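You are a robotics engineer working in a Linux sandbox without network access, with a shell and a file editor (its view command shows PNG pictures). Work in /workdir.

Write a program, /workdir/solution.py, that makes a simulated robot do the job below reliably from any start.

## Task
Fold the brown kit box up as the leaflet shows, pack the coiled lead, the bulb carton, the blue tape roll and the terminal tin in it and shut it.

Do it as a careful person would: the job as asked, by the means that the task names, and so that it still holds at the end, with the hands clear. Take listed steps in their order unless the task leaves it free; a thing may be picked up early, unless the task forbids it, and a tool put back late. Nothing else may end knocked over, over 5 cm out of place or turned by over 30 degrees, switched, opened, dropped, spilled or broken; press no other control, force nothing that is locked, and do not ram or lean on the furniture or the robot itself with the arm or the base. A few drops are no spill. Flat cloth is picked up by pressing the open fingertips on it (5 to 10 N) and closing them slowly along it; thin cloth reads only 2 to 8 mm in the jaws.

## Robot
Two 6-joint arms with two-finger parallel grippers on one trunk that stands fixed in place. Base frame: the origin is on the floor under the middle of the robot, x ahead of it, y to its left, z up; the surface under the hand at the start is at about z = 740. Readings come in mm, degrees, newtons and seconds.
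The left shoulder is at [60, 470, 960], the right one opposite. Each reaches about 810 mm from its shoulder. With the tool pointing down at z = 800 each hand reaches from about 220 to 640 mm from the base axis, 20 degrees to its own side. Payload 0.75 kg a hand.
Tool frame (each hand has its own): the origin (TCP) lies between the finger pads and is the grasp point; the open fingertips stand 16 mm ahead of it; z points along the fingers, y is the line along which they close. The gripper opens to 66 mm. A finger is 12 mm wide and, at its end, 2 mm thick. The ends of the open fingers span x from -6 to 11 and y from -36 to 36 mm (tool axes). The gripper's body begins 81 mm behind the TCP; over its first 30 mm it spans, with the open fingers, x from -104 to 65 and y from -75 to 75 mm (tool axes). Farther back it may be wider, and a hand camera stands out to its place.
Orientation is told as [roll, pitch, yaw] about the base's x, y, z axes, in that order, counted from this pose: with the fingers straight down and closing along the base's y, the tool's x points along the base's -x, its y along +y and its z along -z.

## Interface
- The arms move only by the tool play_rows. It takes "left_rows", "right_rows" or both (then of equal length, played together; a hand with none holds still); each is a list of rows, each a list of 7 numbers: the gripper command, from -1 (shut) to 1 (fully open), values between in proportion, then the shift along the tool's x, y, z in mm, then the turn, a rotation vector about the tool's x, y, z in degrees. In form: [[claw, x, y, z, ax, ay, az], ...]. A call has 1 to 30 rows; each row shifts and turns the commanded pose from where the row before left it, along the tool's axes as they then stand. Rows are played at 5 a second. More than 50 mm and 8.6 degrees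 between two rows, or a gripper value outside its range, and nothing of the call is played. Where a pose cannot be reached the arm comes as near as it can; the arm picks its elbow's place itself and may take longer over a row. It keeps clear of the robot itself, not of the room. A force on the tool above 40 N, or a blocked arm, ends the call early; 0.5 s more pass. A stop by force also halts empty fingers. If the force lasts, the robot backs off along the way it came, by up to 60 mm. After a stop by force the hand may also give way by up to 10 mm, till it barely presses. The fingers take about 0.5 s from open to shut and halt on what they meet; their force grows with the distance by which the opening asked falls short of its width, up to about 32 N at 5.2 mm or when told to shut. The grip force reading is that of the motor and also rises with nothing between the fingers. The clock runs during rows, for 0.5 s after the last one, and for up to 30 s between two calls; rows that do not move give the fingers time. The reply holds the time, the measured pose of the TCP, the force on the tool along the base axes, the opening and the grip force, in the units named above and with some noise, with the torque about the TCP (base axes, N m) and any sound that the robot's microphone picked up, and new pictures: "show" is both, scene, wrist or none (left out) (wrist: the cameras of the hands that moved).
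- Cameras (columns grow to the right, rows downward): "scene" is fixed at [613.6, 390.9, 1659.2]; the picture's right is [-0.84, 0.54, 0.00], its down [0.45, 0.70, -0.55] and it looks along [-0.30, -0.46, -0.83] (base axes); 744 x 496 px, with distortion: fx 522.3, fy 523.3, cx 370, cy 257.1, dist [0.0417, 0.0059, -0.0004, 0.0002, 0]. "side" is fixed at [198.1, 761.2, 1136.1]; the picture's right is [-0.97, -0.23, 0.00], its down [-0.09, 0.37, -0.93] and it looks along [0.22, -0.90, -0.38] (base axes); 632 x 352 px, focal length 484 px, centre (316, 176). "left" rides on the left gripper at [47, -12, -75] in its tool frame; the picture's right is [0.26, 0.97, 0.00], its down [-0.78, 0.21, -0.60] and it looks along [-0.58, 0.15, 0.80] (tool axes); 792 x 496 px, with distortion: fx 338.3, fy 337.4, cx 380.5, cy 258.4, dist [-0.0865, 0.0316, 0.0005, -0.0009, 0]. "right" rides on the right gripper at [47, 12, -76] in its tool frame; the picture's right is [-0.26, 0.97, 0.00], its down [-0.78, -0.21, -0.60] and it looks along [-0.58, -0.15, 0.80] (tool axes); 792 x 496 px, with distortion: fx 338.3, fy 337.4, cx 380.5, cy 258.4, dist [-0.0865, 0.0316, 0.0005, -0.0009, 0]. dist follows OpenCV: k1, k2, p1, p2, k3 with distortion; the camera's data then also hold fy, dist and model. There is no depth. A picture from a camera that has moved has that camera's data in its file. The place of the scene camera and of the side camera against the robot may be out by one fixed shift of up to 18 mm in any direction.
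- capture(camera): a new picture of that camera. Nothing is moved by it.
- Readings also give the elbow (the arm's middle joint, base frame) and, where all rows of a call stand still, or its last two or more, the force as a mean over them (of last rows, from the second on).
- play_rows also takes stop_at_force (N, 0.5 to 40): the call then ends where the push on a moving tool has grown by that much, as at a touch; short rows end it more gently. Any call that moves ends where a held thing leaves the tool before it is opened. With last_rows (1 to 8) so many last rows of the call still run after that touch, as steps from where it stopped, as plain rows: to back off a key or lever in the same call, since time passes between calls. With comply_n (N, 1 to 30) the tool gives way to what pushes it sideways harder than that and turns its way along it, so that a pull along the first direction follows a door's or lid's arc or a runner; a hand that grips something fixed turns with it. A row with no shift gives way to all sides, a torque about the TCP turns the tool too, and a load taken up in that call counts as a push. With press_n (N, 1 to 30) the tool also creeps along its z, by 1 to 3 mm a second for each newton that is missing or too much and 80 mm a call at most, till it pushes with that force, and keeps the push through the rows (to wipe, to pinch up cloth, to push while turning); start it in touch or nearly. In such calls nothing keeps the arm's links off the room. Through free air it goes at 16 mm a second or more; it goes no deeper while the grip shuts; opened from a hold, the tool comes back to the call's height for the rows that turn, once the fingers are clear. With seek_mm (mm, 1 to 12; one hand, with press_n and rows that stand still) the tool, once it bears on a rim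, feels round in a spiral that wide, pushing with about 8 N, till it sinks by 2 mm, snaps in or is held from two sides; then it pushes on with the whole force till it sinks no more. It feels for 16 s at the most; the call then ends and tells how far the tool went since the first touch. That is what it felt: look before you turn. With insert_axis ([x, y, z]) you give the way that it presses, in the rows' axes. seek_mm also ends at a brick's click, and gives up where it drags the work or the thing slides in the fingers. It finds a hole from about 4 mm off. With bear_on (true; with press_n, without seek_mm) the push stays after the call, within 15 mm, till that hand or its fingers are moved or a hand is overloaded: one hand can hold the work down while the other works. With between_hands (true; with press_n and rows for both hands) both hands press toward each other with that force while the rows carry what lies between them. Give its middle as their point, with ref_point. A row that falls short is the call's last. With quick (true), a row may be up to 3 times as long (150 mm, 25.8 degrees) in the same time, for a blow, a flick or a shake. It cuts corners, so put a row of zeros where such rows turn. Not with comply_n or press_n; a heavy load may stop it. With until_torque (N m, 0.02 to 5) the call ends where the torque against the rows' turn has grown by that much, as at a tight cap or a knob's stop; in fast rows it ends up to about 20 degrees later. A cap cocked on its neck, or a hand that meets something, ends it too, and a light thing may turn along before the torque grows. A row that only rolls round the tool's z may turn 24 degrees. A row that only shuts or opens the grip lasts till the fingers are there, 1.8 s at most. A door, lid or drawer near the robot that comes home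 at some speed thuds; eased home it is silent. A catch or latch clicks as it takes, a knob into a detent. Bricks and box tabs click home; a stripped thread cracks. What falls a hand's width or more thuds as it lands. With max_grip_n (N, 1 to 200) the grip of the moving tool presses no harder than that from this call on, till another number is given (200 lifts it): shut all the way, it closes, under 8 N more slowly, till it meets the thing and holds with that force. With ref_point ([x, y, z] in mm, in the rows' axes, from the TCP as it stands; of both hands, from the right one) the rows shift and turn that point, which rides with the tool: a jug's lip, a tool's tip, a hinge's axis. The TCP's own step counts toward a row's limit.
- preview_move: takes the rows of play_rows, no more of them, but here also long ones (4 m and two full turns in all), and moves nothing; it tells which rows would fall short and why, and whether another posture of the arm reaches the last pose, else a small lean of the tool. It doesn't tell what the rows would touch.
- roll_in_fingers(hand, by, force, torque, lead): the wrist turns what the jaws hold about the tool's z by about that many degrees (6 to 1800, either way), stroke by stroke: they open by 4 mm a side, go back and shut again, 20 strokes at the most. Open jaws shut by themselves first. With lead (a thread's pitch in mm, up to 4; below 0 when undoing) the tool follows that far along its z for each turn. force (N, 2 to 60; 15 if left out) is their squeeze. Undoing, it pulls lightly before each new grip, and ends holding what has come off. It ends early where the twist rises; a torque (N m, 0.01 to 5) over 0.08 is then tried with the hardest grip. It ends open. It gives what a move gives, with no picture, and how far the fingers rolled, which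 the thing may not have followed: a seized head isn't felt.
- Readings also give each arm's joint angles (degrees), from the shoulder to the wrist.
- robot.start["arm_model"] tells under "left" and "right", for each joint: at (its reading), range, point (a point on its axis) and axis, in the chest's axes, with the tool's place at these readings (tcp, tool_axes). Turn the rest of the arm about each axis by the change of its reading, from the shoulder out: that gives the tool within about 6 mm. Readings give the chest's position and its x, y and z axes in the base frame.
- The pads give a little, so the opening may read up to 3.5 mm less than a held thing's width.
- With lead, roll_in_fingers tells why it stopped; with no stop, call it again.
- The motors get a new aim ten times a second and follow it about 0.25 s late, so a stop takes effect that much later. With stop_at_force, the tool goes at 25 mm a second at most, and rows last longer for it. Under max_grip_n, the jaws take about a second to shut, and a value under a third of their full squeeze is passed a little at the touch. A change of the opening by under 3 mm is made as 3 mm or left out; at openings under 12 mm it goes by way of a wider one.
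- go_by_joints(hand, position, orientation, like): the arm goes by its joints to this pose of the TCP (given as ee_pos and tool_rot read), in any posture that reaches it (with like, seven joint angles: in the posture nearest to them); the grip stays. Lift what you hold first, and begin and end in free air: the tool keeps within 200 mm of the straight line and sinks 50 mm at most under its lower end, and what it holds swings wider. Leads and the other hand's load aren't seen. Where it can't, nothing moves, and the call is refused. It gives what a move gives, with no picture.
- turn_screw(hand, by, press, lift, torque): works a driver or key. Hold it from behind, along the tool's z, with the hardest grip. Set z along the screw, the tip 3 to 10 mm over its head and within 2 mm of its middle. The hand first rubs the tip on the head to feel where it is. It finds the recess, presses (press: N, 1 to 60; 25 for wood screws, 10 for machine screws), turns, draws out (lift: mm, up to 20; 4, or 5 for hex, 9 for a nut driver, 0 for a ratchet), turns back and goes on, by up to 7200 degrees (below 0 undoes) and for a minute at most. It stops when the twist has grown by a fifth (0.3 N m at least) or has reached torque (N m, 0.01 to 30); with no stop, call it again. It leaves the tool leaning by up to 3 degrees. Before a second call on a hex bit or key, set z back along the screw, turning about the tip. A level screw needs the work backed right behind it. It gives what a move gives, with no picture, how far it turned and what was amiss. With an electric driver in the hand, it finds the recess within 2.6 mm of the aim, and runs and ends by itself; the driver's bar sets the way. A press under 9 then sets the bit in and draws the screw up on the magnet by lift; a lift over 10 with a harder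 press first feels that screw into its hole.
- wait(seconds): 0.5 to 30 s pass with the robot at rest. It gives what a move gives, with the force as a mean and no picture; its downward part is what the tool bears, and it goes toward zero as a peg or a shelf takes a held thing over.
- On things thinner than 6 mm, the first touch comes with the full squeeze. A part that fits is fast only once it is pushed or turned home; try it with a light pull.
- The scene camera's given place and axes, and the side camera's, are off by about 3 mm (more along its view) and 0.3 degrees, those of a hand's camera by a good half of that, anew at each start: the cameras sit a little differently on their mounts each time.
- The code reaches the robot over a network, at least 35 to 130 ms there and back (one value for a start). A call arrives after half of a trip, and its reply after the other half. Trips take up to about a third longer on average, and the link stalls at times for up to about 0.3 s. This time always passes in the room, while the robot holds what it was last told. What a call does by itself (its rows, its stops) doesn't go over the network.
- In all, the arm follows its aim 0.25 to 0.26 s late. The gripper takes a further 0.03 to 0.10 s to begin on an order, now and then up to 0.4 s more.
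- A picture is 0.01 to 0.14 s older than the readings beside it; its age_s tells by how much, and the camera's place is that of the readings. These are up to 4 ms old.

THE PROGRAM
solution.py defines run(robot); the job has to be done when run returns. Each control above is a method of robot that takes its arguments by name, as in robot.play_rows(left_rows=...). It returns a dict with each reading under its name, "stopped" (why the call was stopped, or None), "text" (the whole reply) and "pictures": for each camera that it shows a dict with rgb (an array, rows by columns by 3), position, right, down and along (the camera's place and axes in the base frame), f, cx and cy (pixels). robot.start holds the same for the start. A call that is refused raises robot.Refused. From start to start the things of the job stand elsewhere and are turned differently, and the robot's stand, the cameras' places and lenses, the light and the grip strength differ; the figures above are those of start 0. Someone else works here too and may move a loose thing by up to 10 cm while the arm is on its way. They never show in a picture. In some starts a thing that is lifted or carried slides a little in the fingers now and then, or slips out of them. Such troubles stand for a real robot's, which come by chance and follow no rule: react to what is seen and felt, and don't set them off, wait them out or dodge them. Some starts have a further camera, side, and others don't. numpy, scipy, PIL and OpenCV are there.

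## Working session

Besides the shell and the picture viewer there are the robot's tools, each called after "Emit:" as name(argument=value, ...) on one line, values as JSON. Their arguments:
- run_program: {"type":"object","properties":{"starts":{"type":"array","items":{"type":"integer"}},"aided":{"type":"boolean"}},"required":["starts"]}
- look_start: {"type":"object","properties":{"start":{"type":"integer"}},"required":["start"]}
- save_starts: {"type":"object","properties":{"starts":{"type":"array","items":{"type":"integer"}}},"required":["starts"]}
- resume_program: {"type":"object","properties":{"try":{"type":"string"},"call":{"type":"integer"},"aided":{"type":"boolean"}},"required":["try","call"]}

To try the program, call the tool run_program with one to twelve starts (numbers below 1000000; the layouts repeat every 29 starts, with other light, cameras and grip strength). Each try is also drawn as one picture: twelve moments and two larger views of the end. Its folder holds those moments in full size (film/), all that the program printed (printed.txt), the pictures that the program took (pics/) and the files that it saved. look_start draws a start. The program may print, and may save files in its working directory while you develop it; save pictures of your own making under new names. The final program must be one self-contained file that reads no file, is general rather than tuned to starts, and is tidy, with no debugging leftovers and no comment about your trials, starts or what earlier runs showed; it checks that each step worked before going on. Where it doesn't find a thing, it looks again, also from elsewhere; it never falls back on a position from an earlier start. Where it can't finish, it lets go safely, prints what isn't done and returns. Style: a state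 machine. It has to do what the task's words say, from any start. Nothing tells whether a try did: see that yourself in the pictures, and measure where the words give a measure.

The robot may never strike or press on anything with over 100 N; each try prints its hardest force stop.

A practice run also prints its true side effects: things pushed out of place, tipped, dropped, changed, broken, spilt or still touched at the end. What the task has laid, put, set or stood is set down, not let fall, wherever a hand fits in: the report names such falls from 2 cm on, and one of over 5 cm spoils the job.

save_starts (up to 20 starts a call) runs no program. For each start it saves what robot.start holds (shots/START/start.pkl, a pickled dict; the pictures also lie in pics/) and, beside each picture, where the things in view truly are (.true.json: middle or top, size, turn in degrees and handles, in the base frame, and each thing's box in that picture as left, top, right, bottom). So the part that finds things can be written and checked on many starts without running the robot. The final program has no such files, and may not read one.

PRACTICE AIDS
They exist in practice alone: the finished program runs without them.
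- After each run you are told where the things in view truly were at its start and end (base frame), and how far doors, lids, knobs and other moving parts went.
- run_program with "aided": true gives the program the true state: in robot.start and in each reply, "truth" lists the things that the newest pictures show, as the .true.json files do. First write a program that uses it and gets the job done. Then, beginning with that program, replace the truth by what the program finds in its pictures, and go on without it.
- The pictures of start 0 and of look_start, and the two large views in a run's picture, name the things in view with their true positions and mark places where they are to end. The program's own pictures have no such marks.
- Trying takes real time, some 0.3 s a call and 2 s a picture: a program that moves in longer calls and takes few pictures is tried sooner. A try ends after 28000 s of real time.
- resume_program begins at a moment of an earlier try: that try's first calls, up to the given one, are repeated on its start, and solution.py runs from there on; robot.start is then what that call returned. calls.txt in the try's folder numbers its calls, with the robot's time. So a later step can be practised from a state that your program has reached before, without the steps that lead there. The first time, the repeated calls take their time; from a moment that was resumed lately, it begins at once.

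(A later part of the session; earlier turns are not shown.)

View /workdir/work/s.png

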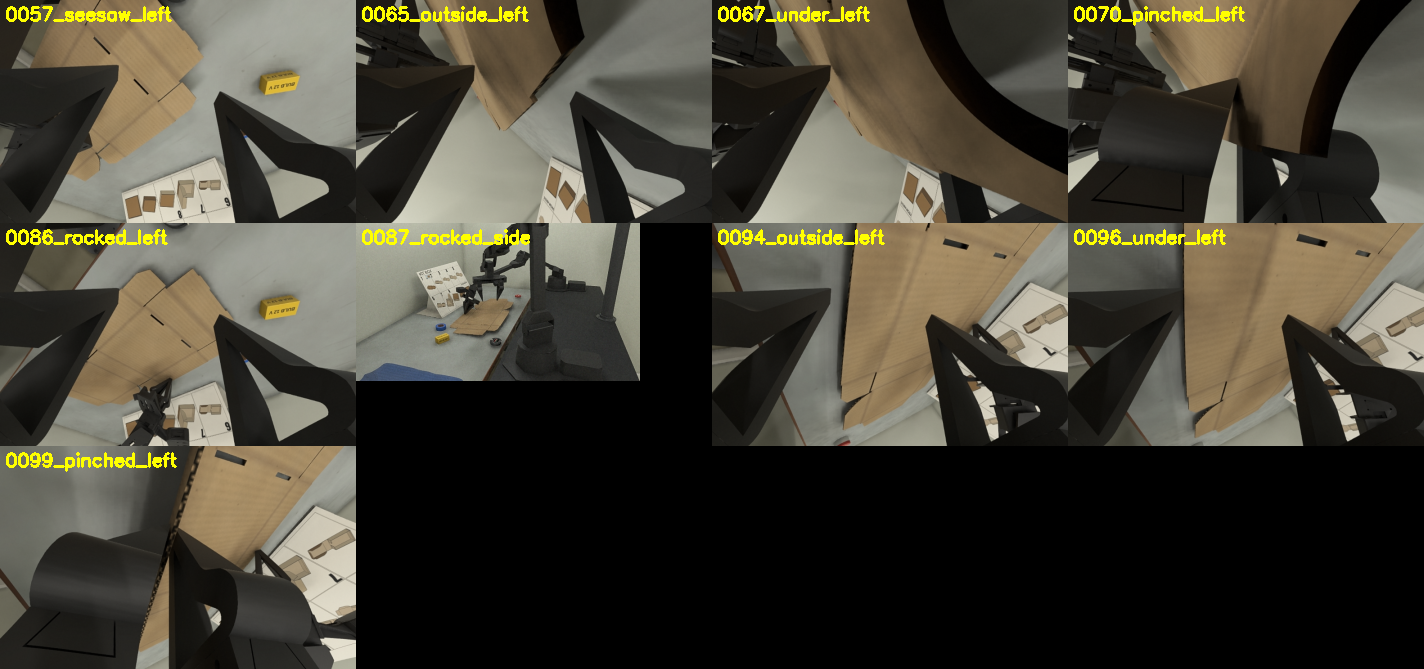

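```bash
cd /workdir; ls; ls src work runs; wc -l src/*.py work/*.py; cat src/a_core.py
```

```text
pics
runs
shots
solution.py
src
start0
work
runs:
003_start5
004_start10
004_start12
004_start5
005_start5
006_start5
007_start5
008_start5
009_start5
010_start5
011_start5
012_start5
013_start5
014_start5
015_start5
016_start5
017_start5
018_start5
019_start5
020_start10
020_start5
021_start5
022_start5

src:
a_core.py
b_box.py
c_vision.py
d_hands.py
t_task.py
u_job.py

work:
a.png
build.py
cal.pkl
cal2.pkl
cal3.py
d.sh
dev.py
dry.py
e1.py
e10.py
e11.py
e12.py
e13.py
e14.py
e15.py
e2.py
e3.py
e4.py
e5.py
e6.py
e7.py
e8.py
e9.py
env.py
errm.py
flat.py
fr2.py
fric.py
geo.py
geom.py
hm.py
last.sh
lay.py
lib0.py
ortho.py
plat.py
refine.py
s.png
sheet.py
stiff.py
t.py
template.png
tips.py
vs.py
  257 src/a_core.py
   42 src/b_box.py
  158 src/c_vision.py
   62 src/d_hands.py
   27 src/t_task.py
  138 src/u_job.py
   10 work/build.py
   19 work/cal3.py
   67 work/dev.py
   32 work/dry.py
   23 work/e1.py
    8 work/e10.py
   13 work/e11.py
   24 work/e12.py
   23 work/e13.py
   10 work/e14.py
   15 work/e15.py
   29 work/e2.py
   19 work/e3.py
   25 work/e4.py
   16 work/e5.py
   28 work/e6.py
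   18 work/e7.py
   24 work/e8.py
   25 work/e9.py
   11 work/env.py
   33 work/errm.py
   70 work/flat.py
   19 work/fr2.py
   37 work/fric.py
   15 work/geo.py
  108 work/geom.py
   20 work/hm.py
   20 work/lay.py
  102 work/lib0.py
   18 work/ortho.py
    8 work/plat.py
   36 work/refine.py
   13 work/sheet.py
   16 work/stiff.py
   18 work/t.py
   33 work/tips.py
    7 work/vs.py
 1696 total
import math

import cv2
import numpy as np
from scipy.ndimage import map_coordinates
from scipy.spatial.transform import Rotation

# ---------------------------------------------------------------- geometry (mm, degrees)

inv = np.linalg.inv
norm = np.linalg.norm
UP = np.array([0.0, 0.0, 1.0])


def vec(*v):
    return np.array(v, float)


def unit(v):
    return np.asarray(v, float) / norm(v)


def cosd(a):
    return math.cos(math.radians(a))


def sind(a):
    return math.sin(math.radians(a))


def atand(y, x):
    return math.degrees(math.atan2(y, x))


def wrap(a):
    return (a + 180.0) % 360.0 - 180.0


def rx(a):
    return np.array([[1, 0, 0], [0, cosd(a), -sind(a)], [0, sind(a), cosd(a)]])


def ry(a):
    return np.array([[cosd(a), 0, sind(a)], [0, 1, 0], [-sind(a), 0, cosd(a)]])


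def rz(a):
    return np.array([[cosd(a), -sind(a), 0], [sind(a), cosd(a), 0], [0, 0, 1]])


def turn(v):
    return cv2.Rodrigues(np.radians(np.asarray(v, float)))[0]


def turn_of(R):
    return Rotation.from_matrix(R).as_rotvec(degrees=True)


def pose(p, R=None):
    T = np.eye(4)
    T[:3, 3] = p
    if R is not None:
        T[:3, :3] = R
    return T


def apply(T, points):
    return np.asarray(points, float) @ T[:3, :3].T + T[:3, 3]


def shifted(T, *v):
    return pose(vec(*v)) @ T


def blend(A, B, s):
    return pose(A[:3, 3] + s * (B[:3, 3] - A[:3, 3]), A[:3, :3] @ turn(s * turn_of(A[:3, :3].T @ B[:3, :3])))


def robust_fit(residuals, x, spread, scale, rounds=5):
    """Gauss-Newton with Cauchy weights; spread is the prior's deviation of each unknown from 0."""
    x = np.array(x, float)
    prior = 1.0 / np.asarray(spread, float) ** 2
    for k in range(rounds):
        r = residuals(x)
        J = np.stack([(residuals(x + d) - r) * 1e3 for d in np.eye(len(x)) * 1e-3], 1)
        w = 1.0 / (1.0 + (r / (scale * max(1, 3 - k))) ** 2)
        H = J.T @ (J * w[:, None]) + np.diag(prior)
        x -= np.linalg.solve(H, J.T @ (w * r) + prior * x)
    return x, residuals(x), np.sqrt(np.diag(inv(H)))


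# ---------------------------------------------------------------- the arms

HANDS = ("left", "right")
SIGN = {"left": -1.0, "right": 1.0}
JOINT_MIN = vec(-175, -104, 2, -175, -105, -175)
JOINT_MAX = vec(175, 70, 178, 175, 126, 175)
UPPER_ARM, FOREARM, WRIST_TO_TCP = vec(60, 0, 300), 300.0, 199.7
TIP = pose([4, 0, 16])  # the middle between the finger ends; all hand poses below are of this point
OPEN = 66.0


def shoulder(hand):
    return vec(60, -470 * SIGN[hand], 960)


def forward(hand, q):
    s = SIGN[hand]
    base = rz(s * q[0])
    fore = base @ ry(q[1] + q[2])
    R = fore @ rz(s * q[3]) @ ry(q[4]) @ rz(s * q[5])
    wrist = shoulder(hand) + base @ ry(q[1]) @ UPPER_ARM + fore[:, 2] * FOREARM
    return pose(wrist + R[:, 2] * WRIST_TO_TCP, R) @ TIP


def inverse(hand, T):
    """Joint angles for a hand pose, and their margin to the nearest limit."""
    s, upper, lean = SIGN[hand], norm(UPPER_ARM), atand(UPPER_ARM[0], UPPER_ARM[2])
    d = apply(T, -TIP[:3, 3] - UP * WRIST_TO_TCP) - shoulder(hand)
    yaw, reach = atand(d[1], d[0]), norm(d)
    bend = math.degrees(math.acos(np.clip((reach ** 2 - upper ** 2 - FOREARM ** 2) / (2 * upper * FOREARM), -1, 1)))
    lift = atand(norm(d[:2]), d[2]) - atand(FOREARM * sind(bend), upper + FOREARM * cosd(bend)) - lean
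    M = (rz(yaw) @ ry(lift + bend + lean)).T @ T[:3, :3]
    q = vec(s * yaw, lift, bend + lean, s * atand(M[1, 2], M[0, 2]),
            atand(norm(M[:2, 2]), M[2, 2]), s * atand(M[2, 1], -M[2, 0]))
    return q, min((q - JOINT_MIN).min(), (JOINT_MAX - q).min(), (upper + FOREARM - reach) / 2, q[4] - 3)


def read_pose(reply, hand):
    R = Rotation.from_euler("xyz", reply[hand + "_tool_rot"], degrees=True).as_matrix() @ np.diag([-1.0, 1.0, -1.0])
    return pose(reply[hand + "_ee_pos"], R) @ TIP


class Trouble(Exception):
    """A step didn't go as planned."""


class Arm:
    """One arm: its calibration, its aim, and the command that makes up for the joints' friction."""

    STIFFNESS = vec(1.3, 5.5, 4.0, 0.4, 0.9, 0.3)  # N m a degree

    def __init__(self, hand, reply):
        self.hand = hand
        self.offset = np.zeros(6)  # true joint angles less their readings
        self.mount = np.eye(4)  # true camera pose in the frame of the given one
        self.trim = np.zeros(6)  # what settling has added to the command
        self.slack = np.zeros(6)  # which way each joint last moved, from -1 to 1
        self.push = np.zeros(3)  # the force that the hand is to exert at its aim, in N
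        self.gap = min(OPEN, reply[hand + "_gripper_width"])
        self.note(reply)
        self.restart(self.reading)

    def note(self, reply):
        self.reading = read_pose(reply, self.hand)
        self.q = inverse(self.hand, self.reading)[0]
        self.width = reply[self.hand + "_gripper_width"]

    def restart(self, sent):
        self.sent, self.aim, self.q_aim = sent, self.at, self.q.copy()

    @property
    def at(self):
        return forward(self.hand, self.q + self.offset)

    def friction_and_sag(self, q):
        """In degrees for each joint; at the shoulder both grow with the hand's lever."""
        lever = norm((apply(forward(self.hand, q), [0, 0, -110]) - shoulder(self.hand))[:2]) / 1000
        return vec(0.1, 1.85 * lever, 0.42, 0.2, 0.27, 0.1), vec(0, 1.9 * lever - 0.43, 0.03, 0, 0.1, 0)

    def correct(self):
        """Shifts the command by what each joint is short, taking up its play first."""
        short = np.clip(self.q_aim - self.q, -1.5, 1.5)
        short[abs(short) < vec(0.04, 0.05, 0.06, 0.12, 0.12, 0.3)] = 0
        friction = self.friction_and_sag(self.q_aim)[0]
        step = short + np.sign(short) * friction * (short * self.slack < 0) * abs(self.slack)
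        slack = np.clip(self.slack + step / friction, -1, 1)
        self.trim += step - friction * (slack - self.slack)
        self.slack = slack

    def row(self, aim, gap):
        q, margin = inverse(self.hand, aim)
        q -= self.offset
        if margin < 0.3 or abs(q - self.q_aim).max() > 90:
            raise Trouble(f"the {self.hand} hand can't reach {np.round(aim[:3, 3])}")
        self.slack = np.clip(self.slack + (q - self.q_aim) / 0.15, -1, 1)
        self.trim *= math.exp(-abs(q - self.q_aim).max() / 60)
        friction, sag = self.friction_and_sag(q)
        lead = friction * self.slack - sag + self.trim
        if self.push.any():
            levers = np.array([forward(self.hand, q + d)[:3, 3] for d in np.eye(6) * 0.01]) - forward(self.hand, q)[:3, 3]
            lead += levers @ self.push * 5.73 / self.STIFFNESS
        sent = forward(self.hand, np.clip(q + lead, JOINT_MIN + 0.2, JOINT_MAX - 0.2))
        step = TIP @ inv(self.sent) @ sent @ inv(TIP)
        self.sent, self.aim, self.q_aim, self.gap = sent, aim, q, gap
        return [2 * gap / OPEN - 1, *step[:3, 3].tolist(), *turn_of(step[:3, :3]).tolist()]


class Rig:
    """Both arms, moved by true hand poses."""

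    def __init__(self, robot):
        self.robot, self.reply = robot, robot.start
        self.arm = {h: Arm(h, robot.start) for h in HANDS}
        self.sounds = []

    def note(self, reply):
        self.reply = reply
        for arm in self.arm.values():
            arm.note(reply)
        return reply

    def send(self, rows, **options):
        reply = self.note(self.robot.play_rows(**{h + "_rows": r for h, r in rows.items()}, **options))
        if reply["stopped"]:
            for h in rows:
                self.arm[h].restart(self.arm[h].reading)
            raise Trouble(reply["stopped"])
        return reply

    def move(self, speed=25.0, spin=6.0, gaps=None, **ways):
        """Moves the hands through their lists of poses, in step if the lists are equally long."""
        ways = {h: [self.arm[h].aim] + (w if isinstance(w, list) else [w]) for h, w in ways.items()}
        legs = max(len(w) for w in ways.values()) - 1
        for w in ways.values():
            w += [w[-1]] * (legs + 1 - len(w))
        rows = {h: [] for h in ways}
        for k in range(legs):
            n = max(max(norm(w[k + 1][:3, 3] - w[k][:3, 3]) / speed,
                        norm(turn_of(w[k][:3, :3].T @ w[k + 1][:3, :3])) / spin) for w in ways.values())
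            n = max(1, math.ceil(n - 1e-6))
            for h, w in ways.items():
                gap = (gaps or {}).get(h, self.arm[h].gap)
                rows[h] += [self.arm[h].row(blend(w[k], w[k + 1], (i + 1) / n), gap) for i in range(n)]
        for i in range(0, len(next(iter(rows.values()))), 30):
            self.send({h: r[i:i + 30] for h, r in rows.items()})

    def grip(self, hand, gap, rows=3, **options):
        self.arm[hand].gap = gap
        return self.send({hand: [[2 * gap / OPEN - 1] + [0.0] * 6] * rows}, **options)

    def miss(self, hand):
        return self.arm[hand].at[:3, 3] - self.arm[hand].aim[:3, 3]

    def settle(self, *hands, within=1.2, tries=6):
        """Corrects the command till the hands stand at their aims."""
        for _ in range(tries):
            off = [self.arm[h] for h in hands if norm(self.miss(h)) > within]
            if not off:
                break
            for arm in off:
                arm.correct()
            self.send({arm.hand: [arm.row(arm.aim, arm.gap)] for arm in off})

    def picture(self, camera):
        shot = self.robot.capture(camera=camera)["pictures"][camera]
        return View(camera, shot, self.arm.get(camera))
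```

```bash
cd /workdir; cat src/b_box.py src/d_hands.py src/u_job.py
```

```text
# ---------------------------------------------------------------- the box
# Its frame lies under the middle of the base, y toward the lid. Every panel is described as it lies in the flat blank.


def mirrored(half):
    return half + [(-x, y) for x, y in half[::-1]]


def box_panels():
    """For each panel its parent, a point on its crease, its outward direction and its outline."""
    panels = {
        "base": (None, None, None, mirrored([(86.25, -85.7), (86.25, 85.5)])),
        "front": ("base", (0, -85.7), (0, -1), mirrored([(87, -85.7), (87, -138.3)])),
        "top": ("front", (0, -138.3), (0, -1), mirrored([(84, -138.3), (83.3, -144)])),
        "inner": ("top", (0, -144), (0, -1), mirrored([(83.3, -144), (80.5, -193.3), (64, -193.3), (62, -195.8),
                                                      (32, -195.8), (30, -193.3)])),
        "back": ("base", (0, 85.5), (0, 1), mirrored([(86, 85.5), (86, 138.1)])),
        "lid": ("back", (0, 138.1), (0, 1), mirrored([(82.3, 138.1), (82.3, 300.8)])),
        "flap": ("lid", (0, 300.8), (0, 1), mirrored([(77.2, 300.8), (65.5, 344.5)]))}
    wing = [(82.3, 144), (92, 146.5), (101, 153), (114.9, 171), (126.4, 193.3), (126.4, 277.3), (82.3, 294.6)]
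    ear = [(88.5, 82.6), (136.3, 82.6), (136.3, 122), (126.5, 141.6), (88.5, 141.6)]
    for s in (1, -1):
        panels["side", s] = ("base", (s * 86.25, 0), (s, 0),
                             [(s * 86.25, -82.6), (s * 137.8, -82.6), (s * 137.8, 82.6), (s * 86.25, 82.6)])
        panels["wing", s] = ("lid", (s * 82.3, 0), (s, 0), [(s * x, y) for x, y in wing])
        for t in (1, -1):
            panels["ear", s, t] = (("side", s), (0, t * 82.6), (0, t), [(s * x, t * y) for x, y in ear])
    return panels


PANELS = box_panels()


def folded(name, angles):
    """The motion that takes a panel from the flat blank to its place at these crease angles."""
    parent, point, outward, _ = PANELS[name]
    if parent is None:
        return np.eye(4)
    point = vec(*point, CARD / 2)
    return folded(parent, angles) @ pose(point, turn(np.cross([*outward, 0], UP) * angles.get(name, 0))) @ pose(-point)


# ---------------------------------------------------------------- hand poses

def hand_pose(point, along, closing=None, camera=None):
    """A hand pose from the fingers' direction and either their closing line or the camera's side."""
    z = unit(along)
    y = np.cross(z, camera) if closing is None else np.asarray(closing, float)
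    y = unit(y - z * (y @ z))
    return pose(point, np.column_stack([np.cross(y, z), y, z]))


def toward(heading, dip):
    return vec(cosd(heading) * cosd(dip), sind(heading) * cosd(dip), -sind(dip))


def aimed(point, heading, dip, roll=0.0):
    """A hand pose; with no roll the fingers close level and the camera is underneath."""
    return hand_pose(point, toward(heading, dip), camera=toward(heading, dip + 90)) @ pose([0, 0, 0], rz(roll))


def outer_finger(name, T):
    """Which finger (its sign along the hand's y) is outside or under a panel; T is in the box's frame."""
    return math.copysign(1, T[:3, 1] @ vec(*PANELS[name][2], -1))


def by_outer_finger(name, point, R):
    """The pose of the open hand whose outer finger ends at this point."""
    return pose(point, R) @ pose([0, -outer_finger(name, R) * OPEN / 2, 0])


def panel_point(name, along, out, up):
    """A point given from a panel's crease: along it, outward and upward."""
    _, crease, outward, _ = PANELS[name]
    return vec(*crease, 0) + along * np.abs([outward[1], outward[0], 0]) + out * vec(*outward, 0) + up * UP


def depth_of(name):
    _, crease, outward, outline = PANELS[name]
    return ((np.array(outline) - crease) @ outward).max()


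def behind(name, angle, radius, along, R):
    """The hand pose at which the outer finger bears on a panel's outer face or on its edge."""
    outward = vec(*PANELS[name][2], 0)
    u, n = outward * cosd(angle) + UP * sind(angle), UP * cosd(angle) - outward * sind(angle)
    finger = np.array([(x + dx * s, outer_finger(name, R) * (y + dy * s), -s) for s in range(80)
                       for x, dx in ((-6, -0.37), (4, 0.26)) for y, dy in ((0, 0), (1.5, 0.43))]) @ R.T
    clear = (finger @ n)[radius + finger @ u <= depth_of(name)].max() + CARD / 2
    return by_outer_finger(name, panel_point(name, along, 0, CARD / 2) + radius * u - clear * n, R)


def swing(hand, A, B):
    """A straight way from A to B on which the hand turns as its joints would take it."""
    a, b = inverse(hand, A)[0], inverse(hand, B)[0]
    steps = np.linspace(0, 1, 2 + int(abs(b - a).max() / 12))[1:]
    return [pose(blend(A, B, s)[:3, 3], forward(hand, a + s * (b - a))[:3, :3]) for s in steps]


def raised(T, height):
    """T, but at least this high above the table."""
    return shifted(T, 0, 0, max(0.0, TABLE_Z + height - T[2, 3]))


# ---------------------------------------------------------------- the job

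F, B = HANDS  # the left hand works at the box's front, the right one at its lid
FAR, NEAR = -1, 1


def place(x, y, yaw=180.0):
    return pose([x, y, TABLE_Z], rz(yaw))


class Job:
    def __init__(self, rig):
        self.rig, self.arm = rig, rig.arm
        self.box, self.angles = None, {}

    # ------------------------------------------------------------ moves

    def go(self, hand, T, gap, height=110):
        """Up, across and down to T."""
        start = raised(self.arm[hand].aim, height)
        self.rig.move(**{hand: start})
        self.rig.move(gaps={hand: gap}, **{hand: swing(hand, start, raised(T, height)) + [T]})

    def home(self, hand):
        s = SIGN[hand]
        self.go(hand, aimed([320, -190 * s, TABLE_Z + 190], 55 * s, 88), OPEN)

    def hold(self, hand, point, heading, dip=60, force=10, above=15):
        """Presses the card to the table with two fingertips."""
        T = self.box @ aimed([*point, CARD], heading, dip)
        self.go(hand, shifted(T, 0, 0, above), 24)
        self.rig.settle(hand, within=1.5)
        self.rig.move(speed=6, **{hand: T})
        self.arm[hand].push = -UP * force
        self.rig.move(**{hand: [T, T]})

    def let_up(self, hand):
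        self.arm[hand].push = np.zeros(3)
        self.rig.move(speed=8, **{hand: shifted(self.arm[hand].aim, 0, 0, 20)})

    def take_wall(self, hand, along, dip=46):
        """Pinches the far side wall; gives the hand's pose in the wall's own frame."""
        wall = ("side", FAR)
        grasp = hand_pose([-118, along, CARD / 2], [sind(dip), -SIGN[hand] * cosd(dip), 0], camera=[1, 0, 0])
        T = self.box @ folded(wall, self.angles) @ grasp
        self.go(hand, T @ pose([0, 0, -40]), 44)
        self.rig.move(speed=10, **{hand: T})
        self.rig.settle(hand)
        self.rig.grip(hand, 0)
        return grasp

    def straddle(self, hand, name, along, heading, roll, angle):
        """Gets the open fingers round the edge of a panel that is off the table."""
        grasp = aimed(panel_point(name, along, depth_of(name) - 24, CARD / 2), heading, 0, roll)
        R = (folded(name, {name: angle}) @ grasp)[:3, :3]
        outside, under = (self.box @ by_outer_finger(name, panel_point(name, along, depth_of(name) + out, 5), R)
                          for out in (12, -11))
        self.go(hand, shifted(outside, 0, 0, 12), OPEN, 130)
        self.rig.settle(hand, within=1.5)
        self.note("outside", hand)
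        self.rig.move(speed=5, **{hand: [outside, under]})
        self.note("under", hand)
        return grasp

    def pinch(self, hand, T):
        self.rig.move(speed=3, **{hand: T})
        self.rig.grip(hand, 0, 4)
        self.note("pinched", hand)

    def crank(self, hand, name, grasp, start, end=100, goal=None):
        """Rolls the pinched panel up against the table, carries the box to its goal and lets go."""
        def way(a, b):
            return [self.box @ folded(name, {name: angle}) @ grasp for angle in np.linspace(a, b, 6)]
        self.rig.move(speed=8, **{hand: way(start, end) + way(end, 78)})
        self.note("cranked")
        if goal is not None:
            self.box = goal
            self.rig.move(speed=10, **{hand: way(78, 78)[0]})
        self.rig.grip(hand, OPEN)
        self.rig.move(speed=12, **{hand: self.arm[hand].aim @ pose([0, 0, -45])})

    def overfold(self, hand, name, along, R, top, seconds):
        start = round(self.angles[name]) - 14
        way = [self.box @ behind(name, a, depth_of(name) - 12, along, R) for a in np.linspace(start, top, 16)]
        self.go(hand, raised(way[0], 10), OPEN)
        self.rig.settle(hand, within=2)
        self.rig.move(speed=8, **{hand: way[1:]})
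        self.note("folded")
        self.rig.robot.wait(seconds=seconds)
        self.note("held")
        self.rig.move(speed=10, **{hand: way[:4:-1] + [shifted(way[5], 0, 0, 40)]})

    # ------------------------------------------------------------ folding

    def far_side(self):
        name = ("side", FAR)
        press = self.box @ aimed([103, 60, 8], -45, 60, 90)
        self.go(B, press, 0)
        self.rig.settle(B)
        self.rig.move(speed=2, right=shifted(press, 0, 0, -14))
        self.note("seesaw", F)
        grasp = self.straddle(F, name, -30, 45, -90, 58)
        self.pinch(F, self.box @ folded(name, {name: 58}) @ grasp)
        self.rig.move(speed=5, right=shifted(press, 0, 0, 15))
        self.home(B)
        self.crank(F, name, grasp, 58, goal=place(442, 10))
        self.home(F)
        self.look()

    def near_side(self):
        wall, name = ("side", FAR), ("side", NEAR)
        R = aimed([0, 0, 0], -125, 62)[:3, :3]
        way = [self.box @ pose(apply(folded(wall, {wall: a}), [-126, 35, CARD + 1]), R) for a in np.linspace(self.angles[wall] + 15, 0, 10)]
        self.go(B, way[0], 0)
        self.rig.settle(B, within=2)
        self.rig.move(speed=5, right=way)
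        self.arm[B].push = -UP * 5
        self.rig.move(right=way[-1])
        self.note("rocked", F, "side")
        grasp = self.straddle(F, name, -40, 175, 90, 60)
        self.pinch(F, self.box @ folded(name, {name: 60}) @ grasp)
        self.arm[B].push = np.zeros(3)
        self.rig.move(speed=8, right=way[::-1])
        self.home(B)
        self.crank(F, name, grasp, 60, goal=place(385, 0))
        self.home(F)
        self.look()

    def overfold_sides(self):
        self.hold(B, (0, 45), -90)
        for s in (FAR, NEAR):
            self.overfold(F, ("side", s), -45, aimed([0, 0, 0], 90, 55)[:3, :3], 149, 10)
        self.let_up(B)
        self.home(F)
        self.home(B)
        self.look()
```

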